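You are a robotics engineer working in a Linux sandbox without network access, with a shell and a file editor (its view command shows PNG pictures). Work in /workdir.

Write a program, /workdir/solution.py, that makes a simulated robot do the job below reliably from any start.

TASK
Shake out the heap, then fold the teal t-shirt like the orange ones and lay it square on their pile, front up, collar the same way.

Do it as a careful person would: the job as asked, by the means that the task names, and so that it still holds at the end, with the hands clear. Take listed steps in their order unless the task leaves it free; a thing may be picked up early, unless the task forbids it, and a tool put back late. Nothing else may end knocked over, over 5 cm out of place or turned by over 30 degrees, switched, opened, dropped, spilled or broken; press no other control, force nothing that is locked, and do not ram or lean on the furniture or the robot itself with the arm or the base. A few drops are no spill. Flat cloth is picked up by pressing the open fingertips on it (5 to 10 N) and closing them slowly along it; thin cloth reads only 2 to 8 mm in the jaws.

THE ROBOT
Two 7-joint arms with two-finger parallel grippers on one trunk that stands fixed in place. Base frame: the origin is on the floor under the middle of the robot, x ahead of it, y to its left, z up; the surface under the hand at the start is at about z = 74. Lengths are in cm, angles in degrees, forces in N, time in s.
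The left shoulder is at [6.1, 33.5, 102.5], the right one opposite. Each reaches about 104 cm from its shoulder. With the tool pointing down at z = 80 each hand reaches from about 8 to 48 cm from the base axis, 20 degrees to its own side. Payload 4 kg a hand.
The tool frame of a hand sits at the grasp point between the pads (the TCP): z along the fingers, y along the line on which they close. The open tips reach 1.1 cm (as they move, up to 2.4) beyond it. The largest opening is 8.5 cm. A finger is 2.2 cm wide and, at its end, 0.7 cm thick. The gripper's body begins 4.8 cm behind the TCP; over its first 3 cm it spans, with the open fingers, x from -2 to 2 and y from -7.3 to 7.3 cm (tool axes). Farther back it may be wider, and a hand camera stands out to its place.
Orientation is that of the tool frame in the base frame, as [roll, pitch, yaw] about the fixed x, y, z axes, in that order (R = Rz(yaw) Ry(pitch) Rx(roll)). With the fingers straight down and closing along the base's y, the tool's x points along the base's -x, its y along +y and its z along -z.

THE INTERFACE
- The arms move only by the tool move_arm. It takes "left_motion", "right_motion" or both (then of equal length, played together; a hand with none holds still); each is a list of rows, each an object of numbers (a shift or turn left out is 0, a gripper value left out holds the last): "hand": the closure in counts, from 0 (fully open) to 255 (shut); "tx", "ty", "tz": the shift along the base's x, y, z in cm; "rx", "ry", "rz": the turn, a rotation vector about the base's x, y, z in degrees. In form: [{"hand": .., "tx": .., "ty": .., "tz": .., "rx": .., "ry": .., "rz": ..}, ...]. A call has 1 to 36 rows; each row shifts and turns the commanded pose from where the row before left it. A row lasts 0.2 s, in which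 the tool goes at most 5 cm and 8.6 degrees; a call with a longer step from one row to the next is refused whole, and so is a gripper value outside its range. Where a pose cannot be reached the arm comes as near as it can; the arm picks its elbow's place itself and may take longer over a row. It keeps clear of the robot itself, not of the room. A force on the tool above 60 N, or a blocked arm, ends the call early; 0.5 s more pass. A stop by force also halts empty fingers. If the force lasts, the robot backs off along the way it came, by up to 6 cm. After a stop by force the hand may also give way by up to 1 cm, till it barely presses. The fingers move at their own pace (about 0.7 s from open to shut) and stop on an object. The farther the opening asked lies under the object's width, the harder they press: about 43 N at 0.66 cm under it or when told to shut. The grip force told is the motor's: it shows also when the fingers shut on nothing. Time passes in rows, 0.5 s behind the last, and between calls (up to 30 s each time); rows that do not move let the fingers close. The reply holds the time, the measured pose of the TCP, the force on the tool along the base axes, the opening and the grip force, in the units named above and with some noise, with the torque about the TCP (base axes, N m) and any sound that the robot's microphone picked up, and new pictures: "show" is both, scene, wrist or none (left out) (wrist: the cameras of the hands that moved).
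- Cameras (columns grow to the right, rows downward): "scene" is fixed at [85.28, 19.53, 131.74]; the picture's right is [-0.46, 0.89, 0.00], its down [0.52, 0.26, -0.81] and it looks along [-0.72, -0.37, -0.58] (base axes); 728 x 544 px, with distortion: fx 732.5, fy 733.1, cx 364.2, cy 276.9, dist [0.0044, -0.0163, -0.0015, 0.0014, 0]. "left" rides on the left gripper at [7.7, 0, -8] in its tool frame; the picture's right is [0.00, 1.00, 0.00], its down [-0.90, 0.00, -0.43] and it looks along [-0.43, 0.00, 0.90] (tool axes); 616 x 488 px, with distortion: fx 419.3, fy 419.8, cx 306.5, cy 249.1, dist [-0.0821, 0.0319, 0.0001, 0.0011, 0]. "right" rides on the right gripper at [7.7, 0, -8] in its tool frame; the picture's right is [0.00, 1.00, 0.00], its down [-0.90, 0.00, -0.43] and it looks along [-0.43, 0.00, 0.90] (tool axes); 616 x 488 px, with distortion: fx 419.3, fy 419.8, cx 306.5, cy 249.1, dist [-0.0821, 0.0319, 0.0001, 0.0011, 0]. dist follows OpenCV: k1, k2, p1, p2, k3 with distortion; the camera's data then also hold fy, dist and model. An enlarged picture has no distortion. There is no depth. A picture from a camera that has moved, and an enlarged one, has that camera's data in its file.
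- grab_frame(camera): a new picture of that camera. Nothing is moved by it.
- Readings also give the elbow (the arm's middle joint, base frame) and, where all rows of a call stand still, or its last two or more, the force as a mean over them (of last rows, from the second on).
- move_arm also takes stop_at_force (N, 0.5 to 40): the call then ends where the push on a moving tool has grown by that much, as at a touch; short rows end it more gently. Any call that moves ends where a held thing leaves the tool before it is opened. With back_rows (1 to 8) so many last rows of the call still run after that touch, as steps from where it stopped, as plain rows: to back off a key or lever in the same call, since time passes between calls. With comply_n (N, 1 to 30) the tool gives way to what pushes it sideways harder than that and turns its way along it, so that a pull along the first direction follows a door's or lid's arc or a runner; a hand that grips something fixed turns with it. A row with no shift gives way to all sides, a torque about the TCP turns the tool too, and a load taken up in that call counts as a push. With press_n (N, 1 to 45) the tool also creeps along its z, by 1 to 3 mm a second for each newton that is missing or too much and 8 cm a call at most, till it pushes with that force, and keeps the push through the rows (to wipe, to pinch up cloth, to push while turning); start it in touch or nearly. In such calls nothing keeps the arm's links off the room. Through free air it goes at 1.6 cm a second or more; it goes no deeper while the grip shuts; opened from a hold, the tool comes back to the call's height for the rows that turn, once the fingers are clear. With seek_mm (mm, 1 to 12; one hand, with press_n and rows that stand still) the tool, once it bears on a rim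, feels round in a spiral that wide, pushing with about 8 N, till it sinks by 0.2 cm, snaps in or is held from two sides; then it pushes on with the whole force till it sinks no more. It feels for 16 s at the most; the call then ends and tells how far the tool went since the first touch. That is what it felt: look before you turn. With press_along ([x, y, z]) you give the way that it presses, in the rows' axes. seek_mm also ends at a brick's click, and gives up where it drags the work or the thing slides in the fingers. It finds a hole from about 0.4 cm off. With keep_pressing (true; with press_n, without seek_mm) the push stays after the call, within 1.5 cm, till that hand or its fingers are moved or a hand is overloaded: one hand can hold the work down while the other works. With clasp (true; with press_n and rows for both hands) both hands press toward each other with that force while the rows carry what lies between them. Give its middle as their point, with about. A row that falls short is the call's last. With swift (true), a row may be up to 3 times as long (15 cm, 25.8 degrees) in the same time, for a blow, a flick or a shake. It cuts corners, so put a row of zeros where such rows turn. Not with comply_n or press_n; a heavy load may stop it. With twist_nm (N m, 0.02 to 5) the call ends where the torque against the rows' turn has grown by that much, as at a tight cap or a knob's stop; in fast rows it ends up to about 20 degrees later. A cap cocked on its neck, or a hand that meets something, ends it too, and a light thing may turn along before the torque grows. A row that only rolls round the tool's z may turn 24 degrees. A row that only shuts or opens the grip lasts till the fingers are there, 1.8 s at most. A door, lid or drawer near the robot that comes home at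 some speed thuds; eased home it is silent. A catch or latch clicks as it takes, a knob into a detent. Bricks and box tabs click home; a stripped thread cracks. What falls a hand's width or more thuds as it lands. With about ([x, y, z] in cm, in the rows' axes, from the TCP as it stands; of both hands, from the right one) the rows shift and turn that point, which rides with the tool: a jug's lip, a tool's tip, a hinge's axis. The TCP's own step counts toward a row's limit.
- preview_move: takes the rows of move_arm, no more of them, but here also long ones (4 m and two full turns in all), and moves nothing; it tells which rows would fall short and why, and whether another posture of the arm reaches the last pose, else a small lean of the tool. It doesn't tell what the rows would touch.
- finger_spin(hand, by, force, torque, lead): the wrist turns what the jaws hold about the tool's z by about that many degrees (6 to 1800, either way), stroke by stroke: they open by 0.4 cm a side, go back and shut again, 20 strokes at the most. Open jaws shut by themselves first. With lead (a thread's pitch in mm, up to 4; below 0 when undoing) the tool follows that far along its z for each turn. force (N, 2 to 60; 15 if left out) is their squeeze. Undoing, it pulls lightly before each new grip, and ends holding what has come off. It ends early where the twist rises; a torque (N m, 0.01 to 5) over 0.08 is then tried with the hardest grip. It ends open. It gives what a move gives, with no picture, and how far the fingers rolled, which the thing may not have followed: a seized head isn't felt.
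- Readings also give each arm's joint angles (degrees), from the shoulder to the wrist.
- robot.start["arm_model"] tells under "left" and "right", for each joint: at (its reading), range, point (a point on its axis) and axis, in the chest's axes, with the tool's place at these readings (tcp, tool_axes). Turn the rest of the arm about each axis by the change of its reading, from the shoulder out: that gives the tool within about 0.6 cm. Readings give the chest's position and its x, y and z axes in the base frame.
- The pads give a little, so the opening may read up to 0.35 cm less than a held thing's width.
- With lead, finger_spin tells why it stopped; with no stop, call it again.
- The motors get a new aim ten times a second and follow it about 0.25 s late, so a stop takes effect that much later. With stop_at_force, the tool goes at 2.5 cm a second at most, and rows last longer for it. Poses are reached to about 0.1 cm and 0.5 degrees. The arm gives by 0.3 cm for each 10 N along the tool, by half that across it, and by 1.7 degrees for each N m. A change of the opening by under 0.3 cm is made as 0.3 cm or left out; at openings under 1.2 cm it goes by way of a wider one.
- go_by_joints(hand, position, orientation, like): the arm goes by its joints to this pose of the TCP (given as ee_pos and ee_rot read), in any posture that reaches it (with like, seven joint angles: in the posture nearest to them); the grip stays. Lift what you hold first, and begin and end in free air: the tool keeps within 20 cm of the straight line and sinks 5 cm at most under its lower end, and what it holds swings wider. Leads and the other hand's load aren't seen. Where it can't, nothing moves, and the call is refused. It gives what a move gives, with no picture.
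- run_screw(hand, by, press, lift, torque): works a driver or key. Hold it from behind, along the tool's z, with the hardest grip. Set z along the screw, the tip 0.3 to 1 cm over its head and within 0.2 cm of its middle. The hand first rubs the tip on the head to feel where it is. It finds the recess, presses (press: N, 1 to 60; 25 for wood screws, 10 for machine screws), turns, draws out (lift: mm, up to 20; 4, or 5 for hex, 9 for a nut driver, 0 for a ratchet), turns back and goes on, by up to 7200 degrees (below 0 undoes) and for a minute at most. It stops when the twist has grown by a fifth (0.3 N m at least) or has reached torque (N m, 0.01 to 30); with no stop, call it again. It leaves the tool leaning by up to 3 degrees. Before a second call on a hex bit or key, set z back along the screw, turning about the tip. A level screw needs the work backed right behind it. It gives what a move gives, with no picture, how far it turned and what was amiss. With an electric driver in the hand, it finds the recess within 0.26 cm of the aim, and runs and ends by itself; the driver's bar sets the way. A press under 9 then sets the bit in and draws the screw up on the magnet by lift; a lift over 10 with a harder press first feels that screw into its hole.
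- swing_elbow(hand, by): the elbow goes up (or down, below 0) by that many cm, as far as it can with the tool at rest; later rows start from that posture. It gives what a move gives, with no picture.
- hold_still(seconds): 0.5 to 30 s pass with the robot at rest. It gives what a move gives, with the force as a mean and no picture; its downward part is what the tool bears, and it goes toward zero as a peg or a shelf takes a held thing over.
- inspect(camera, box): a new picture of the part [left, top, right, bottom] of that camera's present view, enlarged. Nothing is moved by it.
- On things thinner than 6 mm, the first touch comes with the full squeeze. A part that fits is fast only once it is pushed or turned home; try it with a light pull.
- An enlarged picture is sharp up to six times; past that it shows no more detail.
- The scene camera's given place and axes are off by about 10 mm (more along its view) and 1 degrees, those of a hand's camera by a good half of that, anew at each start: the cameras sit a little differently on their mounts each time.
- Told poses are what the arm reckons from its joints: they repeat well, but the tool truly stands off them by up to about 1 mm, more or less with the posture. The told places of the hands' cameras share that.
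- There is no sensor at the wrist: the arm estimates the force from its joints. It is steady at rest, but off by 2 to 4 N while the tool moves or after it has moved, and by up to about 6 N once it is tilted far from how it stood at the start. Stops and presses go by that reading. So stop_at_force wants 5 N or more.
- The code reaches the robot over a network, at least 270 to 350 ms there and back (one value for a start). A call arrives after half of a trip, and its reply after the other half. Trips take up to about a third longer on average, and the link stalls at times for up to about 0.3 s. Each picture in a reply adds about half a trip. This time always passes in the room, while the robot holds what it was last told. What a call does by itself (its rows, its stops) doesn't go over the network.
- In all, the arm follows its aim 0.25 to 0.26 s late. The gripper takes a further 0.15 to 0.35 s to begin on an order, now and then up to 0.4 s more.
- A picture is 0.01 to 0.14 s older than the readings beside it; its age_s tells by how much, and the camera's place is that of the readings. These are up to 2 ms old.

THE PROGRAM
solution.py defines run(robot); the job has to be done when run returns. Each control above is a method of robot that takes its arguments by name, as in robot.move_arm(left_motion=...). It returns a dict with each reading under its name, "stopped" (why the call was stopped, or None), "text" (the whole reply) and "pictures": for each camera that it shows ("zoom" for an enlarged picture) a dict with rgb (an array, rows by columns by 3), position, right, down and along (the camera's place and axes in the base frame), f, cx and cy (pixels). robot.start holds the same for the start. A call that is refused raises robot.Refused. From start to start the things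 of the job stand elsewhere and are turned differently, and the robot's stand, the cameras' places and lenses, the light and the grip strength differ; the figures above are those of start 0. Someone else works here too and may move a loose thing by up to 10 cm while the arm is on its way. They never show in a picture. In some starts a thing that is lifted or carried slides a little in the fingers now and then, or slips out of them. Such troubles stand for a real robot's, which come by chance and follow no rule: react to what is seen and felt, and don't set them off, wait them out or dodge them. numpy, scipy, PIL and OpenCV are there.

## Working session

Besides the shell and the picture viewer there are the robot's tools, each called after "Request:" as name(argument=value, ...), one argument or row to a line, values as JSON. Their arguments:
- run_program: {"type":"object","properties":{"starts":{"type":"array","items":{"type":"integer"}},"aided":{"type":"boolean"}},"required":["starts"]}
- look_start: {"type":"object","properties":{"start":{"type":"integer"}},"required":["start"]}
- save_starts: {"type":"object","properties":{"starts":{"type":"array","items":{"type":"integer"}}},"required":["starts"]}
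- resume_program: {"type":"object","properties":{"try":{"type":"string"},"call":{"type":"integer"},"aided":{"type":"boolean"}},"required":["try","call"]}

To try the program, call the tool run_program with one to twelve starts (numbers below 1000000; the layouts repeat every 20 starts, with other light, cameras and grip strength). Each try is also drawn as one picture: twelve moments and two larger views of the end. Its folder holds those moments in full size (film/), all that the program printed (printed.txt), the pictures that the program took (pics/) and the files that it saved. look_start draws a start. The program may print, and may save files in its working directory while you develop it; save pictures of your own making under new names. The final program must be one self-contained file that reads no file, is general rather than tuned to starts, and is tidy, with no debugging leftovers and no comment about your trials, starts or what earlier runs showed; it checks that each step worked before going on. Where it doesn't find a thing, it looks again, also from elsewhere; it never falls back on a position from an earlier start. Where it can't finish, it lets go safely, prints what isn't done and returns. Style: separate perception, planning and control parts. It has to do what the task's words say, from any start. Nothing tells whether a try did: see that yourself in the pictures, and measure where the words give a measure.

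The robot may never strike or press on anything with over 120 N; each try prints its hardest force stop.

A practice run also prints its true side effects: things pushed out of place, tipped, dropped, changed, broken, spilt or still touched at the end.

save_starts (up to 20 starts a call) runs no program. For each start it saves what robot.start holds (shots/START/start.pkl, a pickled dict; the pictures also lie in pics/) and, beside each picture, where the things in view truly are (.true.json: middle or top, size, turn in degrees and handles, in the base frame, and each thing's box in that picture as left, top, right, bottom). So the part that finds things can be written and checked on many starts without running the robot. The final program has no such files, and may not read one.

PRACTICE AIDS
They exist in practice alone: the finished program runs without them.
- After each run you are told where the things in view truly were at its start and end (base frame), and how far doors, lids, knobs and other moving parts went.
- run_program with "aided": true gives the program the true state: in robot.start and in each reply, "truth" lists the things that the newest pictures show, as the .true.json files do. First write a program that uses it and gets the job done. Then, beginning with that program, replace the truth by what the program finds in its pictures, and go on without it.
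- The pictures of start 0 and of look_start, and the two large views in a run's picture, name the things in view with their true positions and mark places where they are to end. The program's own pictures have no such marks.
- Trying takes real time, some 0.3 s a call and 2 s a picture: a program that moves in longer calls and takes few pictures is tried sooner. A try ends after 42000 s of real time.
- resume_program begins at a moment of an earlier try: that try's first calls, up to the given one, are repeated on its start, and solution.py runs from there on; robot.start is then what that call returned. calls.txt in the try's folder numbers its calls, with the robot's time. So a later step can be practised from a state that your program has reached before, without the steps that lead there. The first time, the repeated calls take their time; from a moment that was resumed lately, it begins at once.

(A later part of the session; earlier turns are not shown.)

```bash
cd /workdir && md5sum solution.py dev/final_v1.py && sed -n 1,520p solution.py
```

```text
7650eefafdf0ae374b41e6967ce50118  solution.py
7650eefafdf0ae374b41e6967ce50118  dev/final_v1.py
"""Shake out a heaped t-shirt, fold it like the ones on the pile and lay it on them.

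The shirt is hung up and shaken, spread face down, folded at both sides and then
in half, and carried to the pile. Each step is chosen from fresh pictures of the
two hand cameras, so a step that went wrong is seen and done again.
Lengths are in cm and angles in degrees, in the robot's base frame.
"""
from contextlib import suppress
from dataclasses import dataclass, replace
from itertools import islice, permutations, product

import cv2
import numpy as np
from scipy.optimize import least_squares
from scipy.spatial import cKDTree
from scipy.spatial.transform import Rotation

SIDES = ("left", "right")
OUTWARD = {"left": 1.0, "right": -1.0}
TABLE_Z = 74.0


# ----------------------------------------------------------------------------
# Plane geometry
# ----------------------------------------------------------------------------

def unit(v):
    v = np.asarray(v, float)
    return v / (np.linalg.norm(v, axis=-1, keepdims=True) + 1e-9)


def heading(v):
    return float(np.degrees(np.arctan2(v[1], v[0])))


def direction(angle):
    return np.array([np.cos(np.radians(angle)), np.sin(np.radians(angle))])


def leftward(v):
    """The vector(s) turned a quarter turn counter-clockwise."""
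    v = np.asarray(v, float)
    return np.stack([-v[..., 1], v[..., 0]], axis=-1)


def wrap(angle, half=180.0):
    return (angle + half) % (2 * half) - half


def distance(a, b):
    return np.linalg.norm(np.asarray(a, float) - b, axis=-1)


@dataclass
class Frame:
    """A place and a heading on the table."""
    origin: np.ndarray
    angle: float

    @property
    def axes(self):
        ahead = direction(self.angle)
        return np.array([ahead, leftward(ahead)])

    def to_world(self, points):
        return self.origin + np.asarray(points, float) @ self.axes

    def to_local(self, points):
        return (np.asarray(points, float) - self.origin) @ self.axes.T


def resample(polygon, step):
    """Evenly spaced points round a closed polygon, with their outward normals."""
    ring = np.vstack([polygon, polygon[:1]]).astype(float)
    if cv2.contourArea(ring.astype(np.float32), oriented=True) < 0:
        ring = ring[::-1]
    along = np.r_[0, np.cumsum(distance(ring[1:], ring[:-1]))]

    def at(s):
        return np.column_stack([np.interp(s % along[-1], along, ring[:, k]) for k in (0, 1)])

    s = np.linspace(0, along[-1], max(8, round(along[-1] / step)), endpoint=False)
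    return at(s), -leftward(unit(at(s + 0.6) - at(s - 0.6)))


def rectangle(length, width):
    return np.array([[1, 1], [-1, 1], [-1, -1], [1, -1]]) * [length / 2, width / 2]


# ----------------------------------------------------------------------------
# Perception: cameras
# ----------------------------------------------------------------------------

CELL = 0.2
MAP_ORIGIN = np.array([10.0, -70.0])
MAP_SHAPE = (500, 750)
MAP_POINTS = MAP_ORIGIN + CELL * np.indices(MAP_SHAPE, np.float32).transpose(1, 2, 0)


def camera_axes(picture):
    return np.column_stack([picture["right"], picture["down"], picture["along"]])


def project(picture, points):
    """Pixel column and row of points in a picture; far off it for points out of view."""
    local = (points - picture["position"]).astype(np.float32) @ camera_axes(picture).astype(np.float32)
    depth = np.maximum(local[..., 2], 0.01)
    x, y = local[..., 0] / depth, local[..., 1] / depth
    r2 = np.minimum(x * x + y * y, 2.0)
    k1, k2, p1, p2, k3 = (float(k) for k in picture["dist"])
    gain = 1 + r2 * (k1 + r2 * (k2 + r2 * k3))
    column = picture["f"] * (x * gain + 2 * p1 * x * y + p2 * (r2 + 2 * x * x)) + picture["cx"]
    row = picture["fy"] * (y * gain + p1 * (r2 + 2 * y * y) + 2 * p2 * x * y) + picture["cy"]
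    return np.where(r2 < 2.0, column, -99).astype(np.float32), row.astype(np.float32)


def pixel_rays(picture, pixels):
    """Unit rays through pixels, in the camera's own axes."""
    lens = np.array([[picture["f"], 0, picture["cx"]], [0, picture["fy"], picture["cy"]], [0, 0, 1]])
    flat = cv2.undistortPoints(np.array(pixels, float).reshape(-1, 1, 2), lens, np.array(picture["dist"], float))
    return unit(np.column_stack([flat.reshape(-1, 2), np.ones(len(flat))]))


def remounted(picture, mount):
    """The picture with its camera shifted and turned by a mount correction."""
    axes = camera_axes(picture)
    turned = axes @ Rotation.from_rotvec(mount[3:], degrees=True).as_matrix()
    return dict(picture, position=picture["position"] + axes @ mount[:3],
                right=turned[:, 0], down=turned[:, 1], along=turned[:, 2])


def finger_zone(picture):
    """The two lower corners of a hand camera's picture, where the open fingers show."""
    height, width = picture["rgb"].shape[:2]
    zone = np.zeros((height, width), np.uint8)
    corner = np.array([[0, 0.70], [0.12, 0.58], [0.33, 0.58], [0.34, 0.80], [0.27, 1], [0, 1]])
    for outline in (corner, [1, 0] + corner * [-1, 1]):
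        cv2.fillPoly(zone, [np.round(outline * [width, height]).astype(np.int32)], 1)
    return zone > 0


def match_features(pictures):
    """Pairs of rays to the same spot: both pictures' indices and both rays."""
    sift = cv2.SIFT_create(900, contrastThreshold=0.008)
    found = []
    for index, picture in enumerate(pictures):
        grey = cv2.GaussianBlur(cv2.cvtColor(picture["rgb"], cv2.COLOR_RGB2GRAY), (0, 0), 0.7)
        spots, looks = sift.detectAndCompute(grey, np.uint8(~finger_zone(picture)))
        if len(spots) > 10:
            found.append((index, pixel_rays(picture, [spot.pt for spot in spots]), looks))
    pairs = []
    for n, (i, rays_i, looks_i) in enumerate(found):
        for j, rays_j, looks_j in found[:n]:
            for best, second in cv2.BFMatcher().knnMatch(looks_i, looks_j, k=2):
                if best.distance < 0.75 * second.distance:
                    pairs.append((i, j, rays_i[best.queryIdx], rays_j[best.trainIdx]))
    return [np.array(column) for column in zip(*pairs)]


def calibrate_mounts(shots):
    """Mount corrections of both hand cameras that make rays to the same spots meet.

    Returns None if the (side, picture) shots don't agree on enough spots.
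    """
    matches = match_features([picture for _, picture in shots])
    if not matches:
        return None
    i, j, rays_i, rays_j = matches

    def misses(x):
        mounts = dict(zip(SIDES, x.reshape(2, 6)))
        pictures = [remounted(picture, mounts[side]) for side, picture in shots]
        places = np.array([picture["position"] for picture in pictures])
        axes = np.array([camera_axes(picture) for picture in pictures])
        a, b = np.einsum("nij,nj->ni", axes[i], rays_i), np.einsum("nij,nj->ni", axes[j], rays_j)
        base, normal = places[j] - places[i], np.cross(a, b)
        spread = np.linalg.norm(normal, axis=1) + 1e-9
        reach = np.sum(np.cross(base, b) * normal, axis=1) / spread ** 2
        pixels = 300 * np.sum(base * normal, axis=1) / spread / (np.abs(reach) + 1)
        height = places[i, 2] + reach * a[:, 2] - TABLE_Z
        return pixels, (spread > 0.12) & (height > -6) & (height < 16)

    x = np.zeros(12)
    for gate in (25.0, 4.0, 1.5):
        pixels, usable = misses(x)
        keep = usable & (np.abs(pixels) < gate)
        x = least_squares(lambda v: np.r_[misses(v)[0][keep], v / 1.2], x, loss="soft_l1", f_scale=gate / 4).x
    if keep.sum() < 100 or np.abs(x).max() > 3:
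        return None
    return dict(zip(SIDES, x.reshape(2, 6)))


# ----------------------------------------------------------------------------
# Perception: the table seen from above
# ----------------------------------------------------------------------------

def balanced_colours(rgb):
    """Red, green and blue planes with the colour cast of the grey table taken out."""
    image = cv2.GaussianBlur(rgb, (0, 0), 0.8).astype(np.float32) + 4
    sample = image[::4, ::4].reshape(-1, 3)
    grey = sample[(sample.max(1) < 1.5 * sample.min(1)) & (sample[:, 1] > 70) & (sample.max(1) < 250)]
    if len(grey) > 200:
        cast = np.median(grey, axis=0)
        image *= cast.mean() / cast
    return image.transpose(2, 0, 1)


class Overhead:
    """Hand camera pictures of one moment, projected onto level planes."""

    def __init__(self, pictures):
        self.pictures = list(pictures)
        self.layers = [self._classify(picture) for picture in self.pictures]
        self._maps = {}

    @staticmethod
    def _classify(picture):
        r, g, b = balanced_colours(picture["rgb"])
        glaring = (picture["rgb"][..., :2].min(axis=2) > 235) & (g > 1.27 * b)
        layers = {
            "teal": (g > 1.3 * r) & (b < 1.22 * g) & (b > 0.72 * g) & (g > 22),
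            "yellow": (g > 0.78 * r) & (g > 1.75 * b) & (r > 0.85 * g) & (g > 80) | glaring,
            "orange": (r > (1.53 - g / 1000) * g) & (r > 1.95 * b) & (r > 45),
            "warm": (r > 1.12 * g) & (r > 1.5 * b) & (r > 60),
        }
        layers["seen"] = ~finger_zone(picture) | layers["teal"] | layers["yellow"] | layers["warm"]
        layers = {name: layer.astype(np.float32) for name, layer in layers.items()}
        layers["shade"] = np.log(r + g + b)
        return layers

    def planes(self, name, height):
        """One layer of every picture, as it falls on the plane so high above the table."""
        if height not in self._maps:
            points = np.dstack([MAP_POINTS, np.full(MAP_SHAPE, TABLE_Z + height, np.float32)])
            self._maps[height] = [project(picture, points) for picture in self.pictures]
        return np.array([cv2.remap(layers[name], *pixels, cv2.INTER_LINEAR)
                         for layers, pixels in zip(self.layers, self._maps[height])])

    def seen(self, height):
        return self.planes("seen", height) > 0.99

    def mask(self, names, height):
        """Where every camera that sees the spot finds one of these colours."""
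        seen = self.seen(height)
        found = sum(self.planes(name, height) for name in names) > 0.5
        return (found | ~seen).all(axis=0) & found.any(axis=0)

    def ridges(self, height):
        """How much brighter than their surroundings thin lines on a plane are, away from the shirt."""
        seen = self.seen(height) & (self.planes("teal", height) < 0.5)
        seen = np.array([cv2.erode(np.uint8(plane), np.ones((9, 9), np.uint8)) for plane in seen])
        disc = cv2.getStructuringElement(cv2.MORPH_ELLIPSE, (11, 11))
        lines = [cv2.morphologyEx(cv2.GaussianBlur(shade, (0, 0), 1.0), cv2.MORPH_TOPHAT, disc)
                 for shade in self.planes("shade", height)]
        return (lines * seen).max(axis=0)


def cells(points):
    index = np.round((np.asarray(points) - MAP_ORIGIN) / CELL).astype(int)
    return np.clip(index[..., 0], 0, MAP_SHAPE[0] - 1), np.clip(index[..., 1], 0, MAP_SHAPE[1] - 1)


def painted(*polygons):
    mask = np.zeros(MAP_SHAPE, np.uint8)
    for polygon in polygons:
        corners = np.round(8 * (polygon - MAP_ORIGIN)[:, ::-1] / CELL).astype(np.int32)
        cv2.fillPoly(mask, [corners], 1, shift=3)
    return mask > 0


@dataclass
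class Patch:
    """The largest connected piece of a mask, with its holes filled."""
    mask: np.ndarray
    outline: np.ndarray
    normals: np.ndarray

    @classmethod
    def largest(cls, mask, least_area):
        mask = cv2.morphologyEx(np.uint8(mask), cv2.MORPH_CLOSE, np.ones((3, 3), np.uint8))
        mask = cv2.morphologyEx(mask, cv2.MORPH_OPEN, np.ones((3, 3), np.uint8))
        contours, _ = cv2.findContours(mask, cv2.RETR_EXTERNAL, cv2.CHAIN_APPROX_NONE)
        contour = max(contours, key=cv2.contourArea, default=None)
        if contour is None or cv2.contourArea(contour) * CELL ** 2 < least_area:
            return None
        polygon = MAP_ORIGIN + CELL * contour[:, 0, ::-1]
        return cls(painted(polygon), *resample(polygon, 0.4))

    @property
    def area(self):
        return self.mask.sum() * CELL ** 2

    @property
    def points(self):
        return MAP_POINTS[self.mask].astype(float)

    @property
    def centre(self):
        return self.points.mean(axis=0)

    @property
    def innermost(self):
        depth = cv2.distanceTransform(np.uint8(self.mask), cv2.DIST_L2, 5)
        return MAP_POINTS.reshape(-1, 2)[depth.argmax()].astype(float)


def find_cloth(view, height=0.4):
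    """The teal shirt; its yellow print counts as part of it."""
    teal = view.mask(["teal"], height)
    near = cv2.dilate(np.uint8(teal), np.ones((15, 15), np.uint8)) > 0
    return Patch.largest(teal | (view.mask(["teal", "yellow"], height) & near), 60)


def find_print(view, patch, height):
    """The middle of the yellow print on a patch, or None if little of it shows."""
    yellow = Patch.largest(view.mask(["yellow"], height) & patch.mask, 4)
    return None if yellow is None else yellow.centre


def find_table_edge(view):
    """x of the table's near edge: the farthest line across with the robot's dark foot before it."""
    shade, seen = view.planes("shade", 0.0), view.seen(0.0)
    rise = np.where(seen[:, 4:] & seen[:, :-4], shade[:, 4:] - shade[:, :-4], 0).max(axis=0)
    across = np.abs(MAP_POINTS[0, :, 1]) < 14
    x = MAP_POINTS[2:-2, 0, 0]
    found = x[((rise[:, across] > 0.25).mean(axis=1) > 0.75) & (x < 38)]
    return float(found[-1]) - 0.3 if len(found) else None


@dataclass
class Box:
    """A rectangle on the table, and how high the thing on it is."""
    frame: Frame
    size: np.ndarray
    height: float = 0.0

    @classmethod
    def around(cls, points, height=0.0):
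        """The smallest box round points, headed along its length."""
        centre, size, angle = cv2.minAreaRect(np.float32(points))
        return cls(Frame(np.array(centre), angle + 90 * (size[1] > size[0])), np.array(sorted(size)[::-1]), height)

    def headed(self, angle):
        """The same box with the side that is nearest to a heading as its length."""
        quarters = round(wrap(angle - self.frame.angle) / 90)
        frame = Frame(self.frame.origin, wrap(self.frame.angle + 90 * quarters))
        return Box(frame, np.roll(self.size, quarters), self.height)

    @property
    def corners(self):
        return self.frame.to_world(rectangle(*self.size))

    def gap(self, xy, height=0.0):
        """Distance of points from the box; below zero inside it."""
        level = np.abs(self.frame.to_local(xy)) - self.size / 2
        beyond = np.dstack(np.broadcast_arrays(level[..., 0], level[..., 1], height - self.height))
        gaps = np.linalg.norm(np.maximum(beyond, 0), axis=-1) + np.minimum(beyond.max(axis=-1), 0)
        return gaps.reshape(level.shape[:-1])


TUB_SIZE, TUB_HEIGHT = np.array([32.0, 20.0]), 8.5


def find_tub(view):
    """The tub, from the straight parts of its bright rim; None if no rim is found."""
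    ridges = np.clip(view.ridges(TUB_HEIGHT) / 0.05 - 0.3, 0, 1)
    ridges = cv2.GaussianBlur(ridges, (0, 0), 1.5)
    rim = resample(rectangle(*(TUB_SIZE - 0.8)), 1.2)[0]
    rim = rim[distance(np.abs(rim), np.abs(rim).max(axis=0)) > 3]
    centres = np.stack(np.meshgrid(np.arange(40, 86, 0.6), np.arange(-58, -14, 0.6)), axis=-1).reshape(-1, 2)
    best, place = 0.0, None
    for angle in np.arange(-60, 61, 2.0):
        score = ridges[cells(centres[:, None] + Frame(np.zeros(2), angle).to_world(rim))].mean(axis=1)
        if score.max() > best:
            best, place = score.max(), Frame(centres[score.argmax()], angle)
    return Box(place, TUB_SIZE, TUB_HEIGHT) if best > 0.3 else None


PILE_HEIGHT, BOARD_HEIGHT = 4.8, 0.9
FOLDED_SIZE, FOLDED_HEIGHT = np.array([22.9, 18.9]), 2.0


def find_coloured(view, colour, height):
    """What shows of the board ("warm") or the pile ("orange") on the plane of its top."""
    return Patch.largest(view.mask([colour, "yellow"], height) & (MAP_POINTS[..., 0] > 15), 80)


def folded_shirt(view, patch, height):
    """Box of a folded shirt, headed from its print to its collar; None if no print shows."""
    box, sun = Box.around(patch.outline, height), find_print(view, patch, height)
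    return None if sun is None else box.headed(heading(box.frame.origin - sun))


def find_pile(view):
    """The top shirt of the orange pile; None if not all of it shows."""
    top = find_coloured(view, "orange", PILE_HEIGHT - 0.8)
    pile = top and folded_shirt(view, top, PILE_HEIGHT)
    return replace(pile, size=FOLDED_SIZE) if pile and np.abs(pile.size - FOLDED_SIZE).max() < 2.5 else None


def sticking_out(cloth, box):
    """How far any part reaches beyond the straight run of the packet's two sides and its fold."""
    outline, normals = box.frame.to_local(cloth.outline), cloth.normals @ box.frame.axes.T
    return max((outline @ way).max() - np.median((outline @ way)[normals @ way > 0.8])
               for way in ([0, 1], [0, -1], [-1, 0]))


def creasing(view, cloth, box, sun):
    """How much the shade varies over short distances on the plain cloth below a packet's collar."""
    below_collar = box.frame.to_local(MAP_POINTS)[..., 0] < 2.5
    plain = below_collar & (box.gap(MAP_POINTS) < -1.2) & (distance(MAP_POINTS, sun) > 4.6)
    weight = plain * cv2.erode(np.float32(cloth.mask), np.ones((5, 5), np.uint8))
    shade = view.planes("shade", box.height)[0] * weight
    fine, coarse = (cv2.GaussianBlur(shade, (0, 0), blur) / (cv2.GaussianBlur(weight, (0, 0), blur) + 1e-6)
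                    for blur in (2, 6))
    return np.std((fine - coarse)[weight > 0])


def lies_neatly_on(pile, view, most_creasing=np.inf):
    """Whether the teal shirt covers the pile smoothly and edge to edge, print up and centred, collar the same way."""
    height = pile.height + FOLDED_HEIGHT
    cloth = find_cloth(view, height)
    shirt = cloth and folded_shirt(view, cloth, height)
    if not shirt or abs(wrap(shirt.frame.angle - pile.frame.angle)) > 8 or cloth.area < 0.84 * shirt.size.prod():
        return False
    outline, sun = pile.frame.to_local(cloth.outline), find_print(view, cloth, height)
    overhang = np.array([outline.max(axis=0), -outline.min(axis=0)]) - pile.size / 2
    uncovered = view.mask(["orange"], pile.height - 0.8) & (shirt.gap(MAP_POINTS) > 2.5)
    return (np.abs(overhang).max() < 2.1 and np.abs(shirt.size - pile.size).max() < 2.2
            and Patch.largest(uncovered, 15) is None and abs(shirt.frame.to_local(sun)[1]) < 1.25
            and sticking_out(cloth, shirt) < 1.35 and creasing(view, cloth, shirt, sun) < most_creasing)


class Room:
    """What stands round the work place, as last seen."""

    def __init__(self):
        self.table_edge = None
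        self.things = {}

    def update(self, view):
        tub = find_tub(view)
        if tub:
            self.things["tub"] = tub
        for colour, height in (("warm", BOARD_HEIGHT), ("orange", PILE_HEIGHT)):
            patch, known = find_coloured(view, colour, height), self.things.get(colour)
            if patch and (known is None or np.mean(known.gap(patch.outline) > 1.2) > 0.1):
                self.things[colour] = Box.around(patch.outline, height)

    @property
    def wall(self):
        """The y that the table surely reaches to on the right."""
        return min(-43.0, self.things["tub"].corners[:, 1].min()) if "tub" in self.things else -43.0

    def clearance(self, balls, without=()):
        """Free room round each ball (x, y, height above the table, radius)."""
        gaps = [box.gap(balls[..., :2], balls[..., 2]) for name, box in self.things.items() if name not in without]
        return np.min([*gaps, balls[..., 1] - self.wall], axis=0) - balls[..., 3]


# ----------------------------------------------------------------------------
# Perception: the shirt's shape
# ----------------------------------------------------------------------------

# The flat shirt in its own frame: from the collar's tips down to the hem, and sideways.
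SHIRT_LENGTH, HALF_WIDTH = 43.4, 15.9
TOP_EDGE = np.array([[1.7, 0], [1.3, 3.2], [0, 5.4], [1.2, 6.6], [4.6, 13.1], [10.5, 24.7]])
HALF_OUTLINE = np.array([*TOP_EDGE, [19.6, 20.4], [18.6, HALF_WIDTH], [SHIRT_LENGTH, HALF_WIDTH]])
SHIRT_OUTLINE = np.vstack([HALF_OUTLINE, HALF_OUTLINE[:0:-1] * [1, -1]])
SHIRT_POINTS, SHIRT_NORMALS = resample(SHIRT_OUTLINE, 0.8)
TELLING = np.where(SHIRT_POINTS[:, 0] < 4.6, 1.6, 1.0)
ON_BODY = (np.abs(SHIRT_POINTS[:, 1]) < 13.1) | (SHIRT_POINTS[:, 0] > 22)
CUFF = np.array([13.5, 23.3])
SEAM_END = np.array([SHIRT_LENGTH - 2.5, HALF_WIDTH])
FLANKS = (1, -1)
OPEN_AREA = 1050.0      # a shirt that covers less is doubled over


def mirrored(point, flank):
    """A point of the shirt on its flank +1 or -1."""
    return np.asarray(point, float) * [1, flank]


def on_top_edge(sideways):
    return np.array([np.interp(abs(sideways), TOP_EDGE[:, 1], TOP_EDGE[:, 0]), sideways])


def edge_point(cloth, near, outward, span):
    """Where the line through a point leaves the cloth, if within span of that point."""
    line = near + np.arange(span, -span, -0.1)[:, None] * direction(outward)
    inside = cloth.mask[cells(line)]
    return None if inside[0] or not inside.any() else line[inside.argmax()]


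def edge_points(cloth, frame, spots, outward, span):
    """The edge points near spots of a frame, along a heading in that frame; None unless all are there."""
    edges = [edge_point(cloth, near, frame.angle + outward, span) for near in frame.to_world(spots)]
    return None if any(edge is None for edge in edges) else np.array(edges)


def tip_at(cloth, point):
    """The nearest point of the cloth's outline and the heading in which it sticks out."""
    tip, points = cloth.outline[distance(cloth.outline, point).argmin()], cloth.points
    return tip, heading(tip - points[distance(points, tip) < 4].mean(axis=0))


def find_tips(cloth, used):
    """Points that stick out of the cloth, with their headings; those far out and far from used spots first."""
    fresh = np.min([np.full(len(cloth.outline), 15.0), *(distance(cloth.outline, spot) for spot in used)], axis=0)
    tips = []
    for tip in cloth.outline[np.argsort(-distance(cloth.outline, cloth.centre) - fresh)]:
        if all(distance(tip, other) > 6 for other, _ in tips):
            tips.append(tip_at(cloth, tip))
    return tips


def find_ends(cloth):
    """The two tips of the cloth that lie farthest apart."""
    apart = distance(cloth.outline[:, None], cloth.outline)
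    return [tip_at(cloth, cloth.outline[index]) for index in np.unravel_index(apart.argmax(), apart.shape)]
```

```bash
cd /workdir && sed -n 520,1110p solution.py
```

```text
    return [tip_at(cloth, cloth.outline[index]) for index in np.unravel_index(apart.argmax(), apart.shape)]


@dataclass
class Hold:
    """Two points of the top edge or of the hem, from which the shirt will hang open."""
    spots: np.ndarray       # in the shirt's own frame
    edges: np.ndarray       # on the table
    outward: float          # heading out of the cloth there

    @property
    def sense(self):
        """+1 at the hem, -1 at the top edge."""
        return np.sign(self.spots[0, 0] - SHIRT_LENGTH / 2)


class ShirtFit:
    """The flat shirt's outline laid over the part of the cloth's outline that it matches."""

    def __init__(self, cloth, frame, folded_flank=0):
        self.cloth, self.frame = cloth, frame
        self.tree = cKDTree(np.hstack([cloth.outline, 1.5 * cloth.normals]))
        self.unfolded = folded_flank * SHIRT_POINTS[:, 1] < 7
        for reach in (3.0, 2.0, 1.4, 1.0, 0.8, 0.8):
            self.frame = self._aligned(self.frame, TELLING * self.unfolded, reach)
        self.gaps = self._nearest(self.frame)[0]
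        covered = (painted(self.frame.to_world(SHIRT_OUTLINE)) & cloth.mask).sum() * CELL ** 2
        self.outside = cloth.area - covered
        self.score = 0.8 * np.exp(-(self.gaps / 1.1) ** 2) @ (TELLING * self.unfolded) + 0.04 * covered

    @classmethod
    def best(cls, cloth, folded_flank=0):
        """Try the outline at all places along the cloth's own, and keep the best."""
        tree = cKDTree(np.hstack([cloth.outline, 2.5 * cloth.normals]))
        points, normals = SHIRT_POINTS[::4], SHIRT_NORMALS[::4]
        frames = []
        for i, j in product(range(0, len(cloth.outline), 5), range(0, len(points), 2)):
            frame = Frame(np.zeros(2), heading(cloth.normals[i]) - heading(normals[j]))
            frames.append(Frame(cloth.outline[i] - frame.to_world(points[j]), frame.angle))
        laid = np.array([np.hstack([f.to_world(points), 2.5 * normals @ f.axes]) for f in frames])
        gaps = tree.query(laid, distance_upper_bound=4.0)[0]
        starts = []
        for index in np.argsort(-np.exp(-(gaps / 2.0) ** 2) @ TELLING[::4])[:200]:
            frame = frames[index]
            if all(distance(frame.origin, f.origin) > 3 or abs(wrap(frame.angle - f.angle)) > 12 for f in starts):
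                starts.append(frame)
        return max((cls(cloth, frame, folded_flank) for frame in starts[:20]), key=lambda fit: fit.score)

    def _nearest(self, frame):
        return self.tree.query(np.hstack([frame.to_world(SHIRT_POINTS), 1.5 * SHIRT_NORMALS @ frame.axes]))

    def _aligned(self, frame, weights, reach):
        gaps, index = self._nearest(frame)
        points, normals = frame.to_world(SHIRT_POINTS), self.cloth.normals[index]
        weights = weights * np.exp(-(gaps / reach) ** 2) + 1e-9
        pivot = np.average(points, axis=0, weights=weights)
        rows = np.column_stack([normals, np.sum(leftward(points - pivot) * normals, axis=1)])
        errors = np.sum((self.cloth.outline[index] - points) * normals, axis=1)
        step = np.linalg.solve((rows.T * weights) @ rows + np.diag([0.3, 0.3, 30]), (rows.T * weights) @ errors)
        turn = Frame(pivot + step[:2], np.degrees(step[2]))
        return Frame(turn.to_world(frame.origin - pivot), wrap(frame.angle + turn.angle))

    def _shoulder(self, flank):
        """A point of the top edge near one shoulder, with cloth on both sides of it; None if there is none.

        A shirt that is doubled over may have its hem on the shoulder, so a sleeve that lies out is taken instead.
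        """
        sleeve_lies_out = np.mean(self.gaps[flank * SHIRT_POINTS[:, 1] > 18] < 1.2) > 0.6
        for out in np.arange(18.0 if sleeve_lies_out and self.cloth.area < OPEN_AREA else 15.0, 8.5, -1.0):
            spots = [on_top_edge(flank * (out + more)) for more in (0, -1.5, 1.5)]
            edges = edge_points(self.cloth, self.frame, spots, 180, 6.0)
            if edges is not None and np.ptp(self.frame.to_local(edges)[:, 0]) < 3:
                return edges[0]
        return None

    def top_hold(self):
        """The hold on both shoulders, if enough of the shirt's shape shows to tell where they are."""
        edges = [self._shoulder(flank) for flank in FLANKS]
        if self.score < 72 + max(0, self.outside - 25) or self.cloth.area < 640 or any(edge is None for edge in edges):
            return None
        return Hold(self.frame.to_local(edges), np.array(edges), self.frame.angle + 180)

    def hem_hold(self):
        """The hold on both ends of the hem, if it lies free."""
        local = self.frame.to_local(self.cloth.outline)
        left, right = (self.cloth.outline[(local @ [1, flank]).argmax()] for flank in FLANKS)
        hem, reach = Frame((left + right) / 2, heading(left - right) - 90), distance(left, right) / 2 - 1.4
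        across = np.linspace([0, reach], [0, -reach], 7)
        edges = edge_points(self.cloth, hem, across, 0, 3.0)
        body = self.cloth.mask[painted(hem.to_world(rectangle(20, 2 * reach) - [11, 0]))].mean()
        beside = self.cloth.mask[painted(hem.to_world(rectangle(14, 60) - [7, 0]))].sum() * CELL ** 2 / 14
        like_the_body = 10.9 < reach < 15.9 and body >= 0.88 and beside <= 2 * HALF_WIDTH + 2
        if edges is None or not like_the_body or self.cloth.area < 780:
            return None
        return Hold(across[[0, -1]] + [SHIRT_LENGTH, 0], edges[[0, -1]], hem.angle)

    @property
    def body_is_flat(self):
        """Whether collar, sides and hem are those of the shirt lying open, as far as it isn't folded."""
        return np.mean(self.gaps[ON_BODY & self.unfolded] < 1.4) > 0.92 and self.outside < 70

    def flank_edges(self, flank):
        """Edge points on the sleeve and by the hem of an open flank, or None."""
        outward = self.frame.angle + 90 * flank
        edges = [edge_point(self.cloth, self.frame.to_world(mirrored(spot, flank)), outward, span)
                 for spot, span in ((CUFF, 9.0), (SEAM_END, 2.5))]
        return None if any(edge is None for edge in edges) else np.array(edges)

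    def sleeve_reach(self):
        """How far out the shorter-looking sleeve lies."""
        return min(side_edge(self.cloth, self.frame, flank)[2] for flank in FLANKS)


STATIONS = np.arange(6.5, SHIRT_LENGTH - 1, 3.5)


def side_edge(cloth, frame, flank):
    """How far out the cloth reaches on one flank, at the stations from shoulder to hem."""
    down, sideways = frame.to_local(cloth.outline).T
    return np.array([(flank * sideways[np.abs(down - station) < 1]).max(initial=0) for station in STATIONS])


@dataclass
class Strip:
    """The shirt with both flanks folded in. Its frame lies at the collar's tips, on its upper half's middle line."""
    frame: Frame
    length: float
    widths: np.ndarray
    collar_offset: float
    hem_offset: float

    @classmethod
    def of(cls, cloth, angle):
        """Measure a strip that runs about along a heading from its collar."""
        frame, upper = Box.around(cloth.outline).frame, STATIONS < 0.65 * SHIRT_LENGTH
        frame = Frame(frame.origin, angle + wrap(frame.angle - angle, 90))
        for _ in range(3):
            frame = Frame(frame.to_world([frame.to_local(cloth.outline)[:, 0].min(), 0]), frame.angle)
            left, right = (side_edge(cloth, frame, flank) for flank in FLANKS)
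            slope, offset = np.polyfit(STATIONS[upper], (left - right)[upper] / 2, 1)
            frame = Frame(frame.to_world([0, offset]), frame.angle + np.degrees(slope))
        down, sideways = frame.to_local(cloth.outline).T
        tips = [sideways[half][down[half].argmin()] for half in (sideways > 0, sideways < 0)]
        return cls(frame, np.median(down[down > down.max() - 2.5]), left + right, np.mean(tips), (left - right)[-1] / 2)

    @property
    def is_even(self):
        """Whether it is straight and about as wide as a folded shirt, with the collar in its middle."""
        excess = self.widths - FOLDED_SIZE[1]
        return (excess.max() < 2.0 and excess[:6].min() > -2.2 and excess.min() > -4.5
                and abs(self.length - SHIRT_LENGTH) < 3 and abs(self.collar_offset) < 1.4 and abs(self.hem_offset) < 2.2)


# ----------------------------------------------------------------------------
# Planning: from fingertip tracks to poses of the hands
# ----------------------------------------------------------------------------
# A waypoint is (x, y, fingertip height, heading of the closing line, wished lean x and y).
# A pose is (x, y, z of the TCP, yaw of the hand's camera, lean x and y); the lean is
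# the angle by which the fingers point along x and y instead of straight down.

SHOULDERS = {side: np.array([6.0, 33.5 * OUTWARD[side], 102.5]) for side in SIDES}
UPPER_ARM, FOREARM, HAND, FINGERTIP = 42.1, 31.4, 31.0, 2.3
LIMB_RADIUS = 4.7
FULLY_OPEN, RELEASE_OPENING = 8.5, 3.0
WRIST_ROLL = (-160.0, 153.0)
LEAN_CHANGES = np.array(list(product(np.arange(-70, 71, 2.0), repeat=2)))

LOOK_POSES = {side: np.array([47, 15 * OUTWARD[side], 126, 0, 25, 0.0]) for side in SIDES}
REST_POSES = {side: np.array([44, 31 * OUTWARD[side], 124, 0, 20, 0.0]) for side in SIDES}


def waypoint(xy, height, across, lean=(0, 0)):
    return np.array([*xy, height, across, *lean], float)


def tilting(lean):
    lean = np.asarray(lean)
    return Rotation.from_rotvec(np.stack([lean[..., 1], -lean[..., 0], 0 * lean[..., 0]], axis=-1), degrees=True)


def rotation_of(pose):
    return tilting(pose[4:]) * Rotation.from_euler("xz", [180, pose[3]], degrees=True)


def pose_of(position, angles, yaw_near):
    """The pose for a TCP reading, with its yaw taken nearest to yaw_near."""
    rotation = Rotation.from_euler("xyz", angles, degrees=True)
    fingers = rotation.apply([0, 0, 1])
    lean = np.degrees(np.arccos(np.clip(-fingers[2], -1, 1))) * unit(fingers[:2])
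    yaw = heading((tilting(lean).inv() * rotation).apply([1, 0, 0]))
    return np.array([*position, yaw_near + wrap(yaw - yaw_near), *lean])


def arm_shape(side, tcp, fingers):
    """Wrist and raised elbow, both from the shoulder, for a TCP and the way its fingers point."""
    wrist = tcp - HAND * fingers - SHOULDERS[side]
    span, toward = np.linalg.norm(wrist, axis=-1, keepdims=True), unit(wrist)
    along = (span ** 2 + UPPER_ARM ** 2 - FOREARM ** 2) / (2 * span)
    raised = unit([0, 0, 1] - toward * toward[..., 2:])
    return wrist, along * toward + np.sqrt(np.maximum(UPPER_ARM ** 2 - along ** 2, 0)) * raised


def reaching(side, point, pinching):
    """The pose for a waypoint that leans as little more than wished as the arm needs, or None.

    A pinch leans about its closing line if it can, so that both fingertips touch.
    """
    leans = point[4:] + LEAN_CHANGES
    fingers = tilting(leans).apply([0, 0, -1])
    tcp = np.array([*point[:2], TABLE_Z + point[2]]) - FINGERTIP * fingers
    wrist, elbow = arm_shape(side, tcp, fingers)
    span = np.linalg.norm(wrist, axis=1)
    bend = np.degrees(np.arccos(np.clip(np.sum(unit(wrist - elbow) * fingers, axis=1), -1, 1)))
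    cost = np.sum(LEAN_CHANGES ** 2, axis=1) + 8 * pinching * (LEAN_CHANGES @ direction(point[3])) ** 2
    cost[(span > 71) | (span < 27) | (bend > 104) | (np.linalg.norm(leans, axis=1) > 70)] = np.inf
    best = cost.argmin()
    return np.array([*tcp[best], point[3], *leans[best]]) if np.isfinite(cost[best]) else None


class Arm:
    """An arm's chain of joints. It follows the tool by the least change of their angles."""

    def __init__(self, start, side):
        model, chest = start["arm_model"][side], np.array(start["chest axes"], float)
        self.zero = np.array(model["at"])
        self.pivots, self.axes = model["point"] @ chest + start["chest position"], unit(model["axis"] @ chest)
        self.tcp = model["tcp"] @ chest + start["chest position"]
        self.tool = Rotation.from_matrix((model["tool_axes"] @ chest).T).as_matrix()

    def placed(self, angles):
        """The TCP, the tool's rotation, and the joints' pivots and axes at these angles."""
        turn, shift, pivots, axes = np.eye(3), np.zeros(3), [], []
        steps = Rotation.from_rotvec(self.axes * (angles - self.zero)[:, None], degrees=True).as_matrix()
        for pivot, axis, step in zip(self.pivots, self.axes, steps):
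            pivots.append(turn @ pivot + shift)
            axes.append(turn @ axis)
            turn = turn @ step
            shift = pivots[-1] - turn @ pivot
        return turn @ self.tcp + shift, Rotation.from_matrix(turn @ self.tool), np.array(pivots), np.array(axes)

    def limb(self, angles, poses):
        """Points from the elbow to the gripper, as the tool goes through closely spaced poses."""
        angles, points = np.array(angles, float), []
        for pose in np.repeat(poses, 2, axis=0):
            tcp, tool, pivots, axes = self.placed(angles)
            error = np.r_[pose[:3] - tcp, HAND * (rotation_of(pose) * tool.inv()).as_rotvec()]
            jacobian = np.hstack([np.cross(axes, tcp - pivots), HAND * axes])
            angles += np.degrees(jacobian @ np.linalg.solve(jacobian.T @ jacobian + 4 * np.eye(6), error))
            points.append([*np.linspace(pivots[3], pivots[5], 8), *np.linspace(pivots[5], tcp, 8)[1:5]])
        return np.array(points[1::2])


def arms_keep_clear(left, right, wall):
    """Whether two limbs keep off each other, and the right one off the wall."""
    gap = distance(left[:, :, None], right[:, None]).min()
    return gap > 2 * LIMB_RADIUS and right[..., 1].min() > wall + LIMB_RADIUS + 1


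def gripper_balls(pose, opening):
    """Balls (x, y, height above the table, radius) that cover a gripper and its camera."""
    finger = [[0, opening / 2 + 0.1, 1.4, 0.9], [0, opening / 2 + 1.0, -1.8, 1.3],
              [0, 3.9 + 0.2 * opening, -6.0, 1.7], [7.7, 3.3, -8.5, 2.2]]
    balls = np.array([*finger, *(np.array(finger) * [1, -1, 1, 1]), [7.7, 0, -8.5, 2.2], [0, 0, -11, 4.2]])
    return np.column_stack([pose[:3] + rotation_of(pose).apply(balls[:, :3]) - [0, 0, TABLE_Z], balls[:, 3]])


def passage(start, end):
    """Steps from one pair of poses to another, on which the hands go round each other."""
    end = {**start, **end}
    middle = {side: (start[side] + end[side]) / 2 for side in SIDES}
    apart = (middle["left"] - middle["right"])[:2]
    spacing = max(distance(poses["left"][:2], poses["right"][:2]) for poses in (start, end))
    widening = max(0.0, spacing + 4 - np.linalg.norm(apart)) / 2 if spacing < 45 else 0.0
    for side in SIDES:
        middle[side][:2] += OUTWARD[side] * widening * unit(apart)
    return [middle, end]


@dataclass
class Handling:
    """One piece of work on the cloth: a track of waypoints for each hand that takes part.

    A track begins where the hand pinches. The hand opens before the last two waypoints.
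    """
    name: str
    tracks: np.ndarray
    opening: float
    thickness: float = 0.4      # of the cloth at the pinch, at most
    all_layers: float = 0.0     # what shut jaws read at least if no layer is left behind
< truncated lines 290-304 >
...track."""
    handling: Handling
    poses: dict

    def steps(self, start, stop=None):
        return [{side: poses[index] for side, poses in self.poses.items()}
                for index in range(self.handling.tracks.shape[1])[start:stop]]

    def above(self, height):
        """The poses so high over the pinch."""
        return {side: poses[0] + [0, 0, height, 0, 0, 0] for side, poses in self.poses.items()}

    @property
    def approach(self):
        return passage(LOOK_POSES, {**REST_POSES, **self.above(13)})

    @property
    def route(self):
        """Both hands' poses from the looking poses through the work and back."""
        work = [{**REST_POSES, **step} for step in self.steps(0)]
        return [LOOK_POSES, *self.approach, *work, *passage(work[-1], LOOK_POSES)]


def keeps_clear(poses, handling, room):
    """Whether a gripper keeps off the things on the table, and pinches over the table."""
    openings = [0.5] * (len(poses) - 4) + [RELEASE_OPENING] * 3
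    way = [(poses[0] + [0, 0, height, 0, 0, 0], handling.opening) for height in (0, 3, 6)]
    for start, end, opening in zip(poses, poses[1:], openings):
        way += [(pose, opening) for pose in np.linspace(start, end, 4)[1:] if pose[2] < TABLE_Z + 16]
    balls = np.array([gripper_balls(pose, opening) for pose, opening in way])
    return room.clearance(balls, handling.onto).min() > 0.3 and balls[0, [0, 4], 0].min() > room.table_edge + 0.4


def keeps_apart(plan):
    """Whether the grippers and their cameras keep off each other all the way."""
    route = plan.route
    for start, end in zip(route, route[1:]):
        for share in np.arange(1, 6) / 5:
            left, right = (gripper_balls(start[side] + share * (end[side] - start[side]), plan.handling.opening)
                           for side in SIDES)
            if (distance(left[:, None, :3], right[:, :3]) - left[:, None, 3] - right[:, 3]).min() < 1.5:
                return False
    return True


def arms_gap(plan):
    """How near a forearm comes to the other arm, if both elbows are raised."""
    if len(plan.poses) < 2:
        return np.inf
    limbs = []
    for side, poses in plan.poses.items():
        poses = np.vstack([poses, plan.above(13)[side]])
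        fingers = tilting(poses[:, 4:]).apply([0, 0, -1])
        wrist, elbow = arm_shape(side, poses[:, :3], fingers)
        points = [*np.linspace(elbow, wrist, 6), wrist + 8 * fingers, wrist + 16 * fingers]
        limbs.append(SHOULDERS[side] + np.array(points))
    return distance(limbs[0][:, None], limbs[1]).min()


def track_poses(side, track, handling, room):
    """Cost and poses of each way round in which a hand can follow a track freely.

    A hand whose camera is in the way may tip that camera up.
    """
    for camera, tipping in product((-90, 90), (0, 20)):
        tipped = track + [[0, 0, 0, 0, *(tipping * direction(across + camera))] for across in track[:, 3]]
        poses = [reaching(side, point, index == 0) for index, point in enumerate(tipped)]
        if any(pose is None for pose in poses) or abs(poses[0][4:] @ direction(track[0, 3])) > 12:
            continue
        poses = np.array(poses)
        bearings = np.array([heading(pose[:3] - SHOULDERS[side]) for pose in poses])
        wished_roll = OUTWARD[side] * (track[:, 3] + camera - bearings)
        wished_roll -= 360 * round((wished_roll.min() + wished_roll.max()) / 720)
        wrist_roll = np.clip(wished_roll, *WRIST_ROLL)
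        poses[:, 3] = bearings + OUTWARD[side] * wrist_roll
        twist = np.abs(wished_roll - wrist_roll).max()
        if twist <= handling.twist and keeps_clear(poses, handling, room):
            leaning = np.abs(poses[:, 4:] - track[:, 4:]).max(axis=0).sum()
            crossing = max(0.0, -(OUTWARD[side] * poses[:, 1]).min())
            yield np.abs(wrist_roll).max() / 10 + twist + leaning + crossing, poses


def plans_for(handling, room):
    """The ways in which the hands can do a handling without meeting anything, easiest first."""
    found = []
    for sides in permutations(SIDES, len(handling.tracks)):
        if len(sides) == 2:
            apart = unit((handling.tracks[0] - handling.tracks[1])[:, :2]) * OUTWARD[sides[0]]
            if apart[:, 1].min() < -0.45:
                continue
        choices = [list(track_poses(side, track, handling, room)) for side, track in zip(sides, handling.tracks)]
        for choice in product(*choices):
            costs, poses = zip(*choice)
            plan = Plan(handling, dict(zip(sides, poses)))
            found.append((sum(costs) + 6 * max(0.0, 16 - arms_gap(plan)), plan))
    return filter(keeps_apart, (plan for _, plan in sorted(found, key=lambda item: item[0])))


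# ----------------------------------------------------------------------------
# Planning: what the fingertips do with the cloth
# ----------------------------------------------------------------------------

@dataclass
class Bite:
    """How open jaws stand on an edge: their opening, and how far the outer finger is outside it."""
    opening: float
    outside: float

    @property
    def depth(self):
        return self.opening - self.outside

    def at(self, edge, outward):
        return waypoint(edge - (self.opening / 2 - self.outside) * direction(outward), 0.0, outward)


THIN_BITE, THICK_BITE = Bite(3.6, 0.2), Bite(4.8, 0.6)
HANG_HEIGHT = 60.0
CREASES = FOLDED_SIZE[1] / 2 - np.array([0.25, 0.45])    # from the middle line, at the sleeve and at the hem
BEND = 0.6      # what a crease takes up of the cloth


@dataclass
class Fold:
    """How the fingertips turn an edge over."""
    lift: float     # by which they rise more than the flap is long
    slack: float    # by which they stop short of stretching the flap
    level: float    # height at which they let go
    sweep: float    # how far they brush the edge flat


SLEEVE_FOLD, SEAM_FOLD, HEM_FOLD = Fold(-0.2, 0.8, 2.6, 3.0), Fold(3.4, -0.3, 2.8, 2.0), Fold(-1.5, -1.8, 3.4, 3.0)


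def letting_go(track, way, sweep):
    """A track with the waypoints on which the opened hand sweeps the edge flat along way, and rises."""
    return [*track, *(track[-1] + [*(sweep * way), rise, 0, 0, 0] for rise in (0.2, 12))]


def footprint(outline, pinches):
    """Balls that cover a cloth's outline and the grippers at its (edge, outward) pinches."""
    balls = [[*point, 1.6, 0.0] for point in resample(outline, 2.5)[0]]
    for edge, outward in pinches:
        pose = np.array([*THIN_BITE.at(np.array(edge), outward)[:2], TABLE_Z + FINGERTIP, outward + 90, 0, 0])
        balls += list(gripper_balls(pose, THIN_BITE.opening)[[0, 1, 2, 4, 5, 6]])
    return np.array(balls)


def roomiest(room, balls, angles):
    """The frame near the robot in which a footprint keeps clearest of everything."""
    places = np.array(list(product(np.arange(0, 13.0), np.arange(-36, 12.0))))
    best, place = -np.inf, None
    for angle in angles:
        turned = Frame(np.zeros(2), angle).to_world(balls[:, :2])
        origins = places + [room.table_edge + 3.5 - turned[:, 0].min(), 0]
        laid = np.dstack([origins[:, None] + turned, np.broadcast_to(balls[:, 2:], (len(origins), len(balls), 2))])
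        crowding = np.log(np.exp(-room.clearance(laid) / 1.5).sum(axis=1) + 0.1)
        score = -1.5 * crowding - 0.25 * np.abs(room.table_edge + places[:, 0] - 24)
        if score.max() > best:
            best, place = score.max(), Frame(origins[score.argmax()], angle)
    return place


def folding_place(room):
    """Where the open shirt is to lie, collar toward the robot, with room to fold it."""
    pinches = [(mirrored(spot, flank), 90 * flank) for spot in (CUFF, SEAM_END) for flank in FLANKS]
    return roomiest(room, footprint(SHIRT_OUTLINE, pinches), np.arange(-12, 21, 4.0))


def turning_place(room):
    """Where the shirt can lie crosswise, halfway through a turn that is too far for one go."""
    outline = np.clip(SHIRT_OUTLINE, [0, -19], [36, 19])
    return roomiest(room, footprint(outline, [(on_top_edge(15 * flank), 180) for flank in FLANKS]), (80, 90, 100))


def draping(depth):
    """Distance still to go and height, as cloth that hangs so deep is laid down on the table."""
    return [(depth + 2, depth + 8), (depth + 0.5, depth), (depth - 8, depth - 4.5), (8, 11.5), (2, 3.5), (0, 1.0)]


HANGING = 4     # the waypoint of a lay at which the cloth hangs free


def lay_tracks(pinches, centre, turn, way, profile, slack):
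    """Tracks that lift two pinched points, turn them together and lay the cloth along way."""
    pinches = np.array(pinches)
    start = pinches[:, :2].mean(axis=0)
    spread = pinches[:, :2] - start
    spread -= slack / 2 * unit(spread)
    hanging, top, first = centre - profile[0][0] * way, profile[0][1], pinches[0, 2] + 7
    course = [(start + share * (hanging - start), share * turn, first + rise * (top - first))
              for share, rise in ((0, 0), (0.3, 0.55), (0.65, 0.9))]
    course += [(centre - ahead * way, turn, height) for ahead, height in profile]
    return [[pinch] + [waypoint(Frame(place, angle).to_world(offset), height, pinch[3] + angle)
                       for place, angle, height in course] for pinch, offset in zip(pinches, spread)]


def hang_and_trail(room, tips, thickness, onto=()):
    """Hang the cloth from a tip, shake it and trail it on the table, so that its lowest tip lies free."""
    length, bite = 52.0, THIN_BITE if thickness < 1 else THICK_BITE
    trail = np.array([[0, 1], [25, 8], [length + 3, 5], [length + 3, -5], [25, -8], [0, -1]])
    place = roomiest(room, footprint(trail, [((0, 0), 180), ((length, 0), 0)]), (30, 40, 50))
    way = -direction(place.angle)
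    for tip, outward in tips:
        pinch = bite.at(tip, outward)
        across = outward + wrap(heading(way) - outward, 90)
        track = [pinch, pinch + [0, 0, 14 + thickness, 0, 0, 0], waypoint(place.origin - 38 * way, HANG_HEIGHT, across)]
        track += [waypoint(place.origin - ahead * way, height, across)
                  for ahead, height in ((length + 3, length - 4), (9, 14), (2, 2.0))]
        yield Handling("shake out", np.array([letting_go(track, way, 1.5)]), bite.opening, thickness,
                       twist=40.0, hanging=2, shake=True, onto=onto)


def stretch_and_lay(room, ends):
    """Lift two far ends, shake the cloth between them and lay it toward the robot."""
    half, depth = distance(ends[0][0], ends[1][0]) / 2, 29.0
    shape = np.array([[0, half], [16, half - 3], [depth, 10], [depth, -10], [16, 3 - half], [0, -half]])
    later = [(mirrored(spot, flank), 45 * flank) for spot in ((9, 26), (30, 4)) for flank in FLANKS]
    place = roomiest(room, footprint(shape, [((0, half), 90), ((0, -half), -90), *later]), (-20, -10, 0, 10, 20))
    pinches = [THIN_BITE.at(tip, outward) for tip, outward in ends]
    turn = wrap(place.angle + 90 - heading(pinches[0] - pinches[1]), 90)
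    profile = [(depth + 3, depth + 18)] + draping(depth)[1:]
    tracks = lay_tracks(pinches, place.origin, turn, -direction(place.angle), profile, slack=THIN_BITE.opening)
    tracks = [letting_go(track, direction(track[-1][3]), 1.5) for track in tracks]
    yield Handling("stretch", np.array(tracks), THIN_BITE.opening, 1.0, twist=40.0, hanging=HANGING, shake=True)


def lay_open(hold, place, flip):
    """Lift the shirt by a hold and lay it open at a place, turned over or not."""
    pinches = [THIN_BITE.at(edge, hold.outward) for edge in hold.edges]
    spots = hold.spots * [1, -1 if flip else 1] - [hold.sense * THIN_BITE.depth, 0]
    ends, way = place.to_world(spots), hold.sense * direction(place.angle)
    turn = wrap(heading(ends[1] - ends[0]) - heading(hold.edges[1] - hold.edges[0]))
    depth = SHIRT_LENGTH / 2 + abs(spots[:, 0].mean() - SHIRT_LENGTH / 2)
    tracks = lay_tracks(pinches, ends.mean(axis=0), turn, way, draping(depth), slack=0.8)
    return Handling("lay open", np.array([letting_go(track, way, 1.5) for track in tracks]), THIN_BITE.opening,
                    twist=20.0, hanging=HANGING)


def fold_track(edge, crease, bite, fold):
    """The track on which an edge is pinched, lifted over a point of its crease and laid down beyond it."""
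    way = unit(crease - edge)
    pinch, hinge = bite.at(edge, heading(-way)), crease - BEND * way
    flap = distance(hinge, edge) - bite.depth
    top, reach = flap + fold.lift, flap - fold.slack
    course = [(pinch[:2], 1.2), (hinge, top), (hinge + 0.6 * min(top, reach) * way, 0.8 * top),
              (hinge + reach * way, fold.level)]
    return letting_go([pinch] + [waypoint(xy, height, pinch[3]) for xy, height in course], way, fold.sweep)


def fold_flank(frame, edges, flank, inset):
    """Turn one flank, sleeve and all, over onto the shirt's back. The sleeve may be taken inside its edge."""
    tracks, folds = [], (SLEEVE_FOLD, SEAM_FOLD)
    for (down, sideways), crease, fold, inside in zip(frame.to_local(edges), CREASES, folds, (inset, 0.0)):
        line = frame.to_world([[down, sideways - flank * inside], [down, flank * crease]])
        tracks.append(fold_track(*line, THIN_BITE, fold))
    return Handling("fold a flank", np.array(tracks), THIN_BITE.opening)


def fold_in_half(cloth, strip):
    """Turn the hem over onto the shoulders."""
    for half_spacing in (7.0, 7.6):
        spots = [[strip.length, strip.hem_offset + flank * half_spacing] for flank in FLANKS]
        edges = edge_points(cloth, strip.frame, spots, 0, 3.0)
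        if edges is not None:
            creases = strip.frame.to_world([[FOLDED_SIZE[0], strip.hem_offset / 2 + flank * half_spacing]
                                            for flank in FLANKS])
            tracks = [fold_track(edge, crease, THICK_BITE, HEM_FOLD) for edge, crease in zip(edges, creases)]
            yield Handling("fold in half", np.array(tracks), THICK_BITE.opening, 0.9, all_layers=0.28)


def carry_to_pile(cloth, packet, pile):
    """Lift the face-down packet by its fold and drape it face up on the pile, collar end first."""
    way, depth, level = -direction(pile.frame.angle), packet.size[0] - THICK_BITE.depth, pile.height
    centre = pile.frame.origin + (depth + 2 * BEND - packet.size[0] / 2) * way
    profile = [(ahead, level + height) for ahead, height in
               ((depth + 4, depth + 7), (depth + 2, depth + 0.5), (depth - 5, depth - 3), (2, 4.2), (0, 2.0))]
    for half_spacing in (7.0, 7.6):
        spots = [[-packet.size[0] / 2, flank * half_spacing] for flank in FLANKS]
        edges = edge_points(cloth, packet.frame, spots, 180, 3.0)
        if edges is not None:
            pinches = [THICK_BITE.at(edge, packet.frame.angle + 180) for edge in edges]
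            turn = wrap(pile.frame.angle + 180 - packet.frame.angle)
            tracks = lay_tracks(pinches, centre, turn, way, profile, slack=0.0)
            yield Handling("carry to the pile", np.array([letting_go(track, way, 3.5) for track in tracks]),
                           THICK_BITE.opening, 1.0, all_layers=0.4, hanging=HANGING, onto=("orange",))
```

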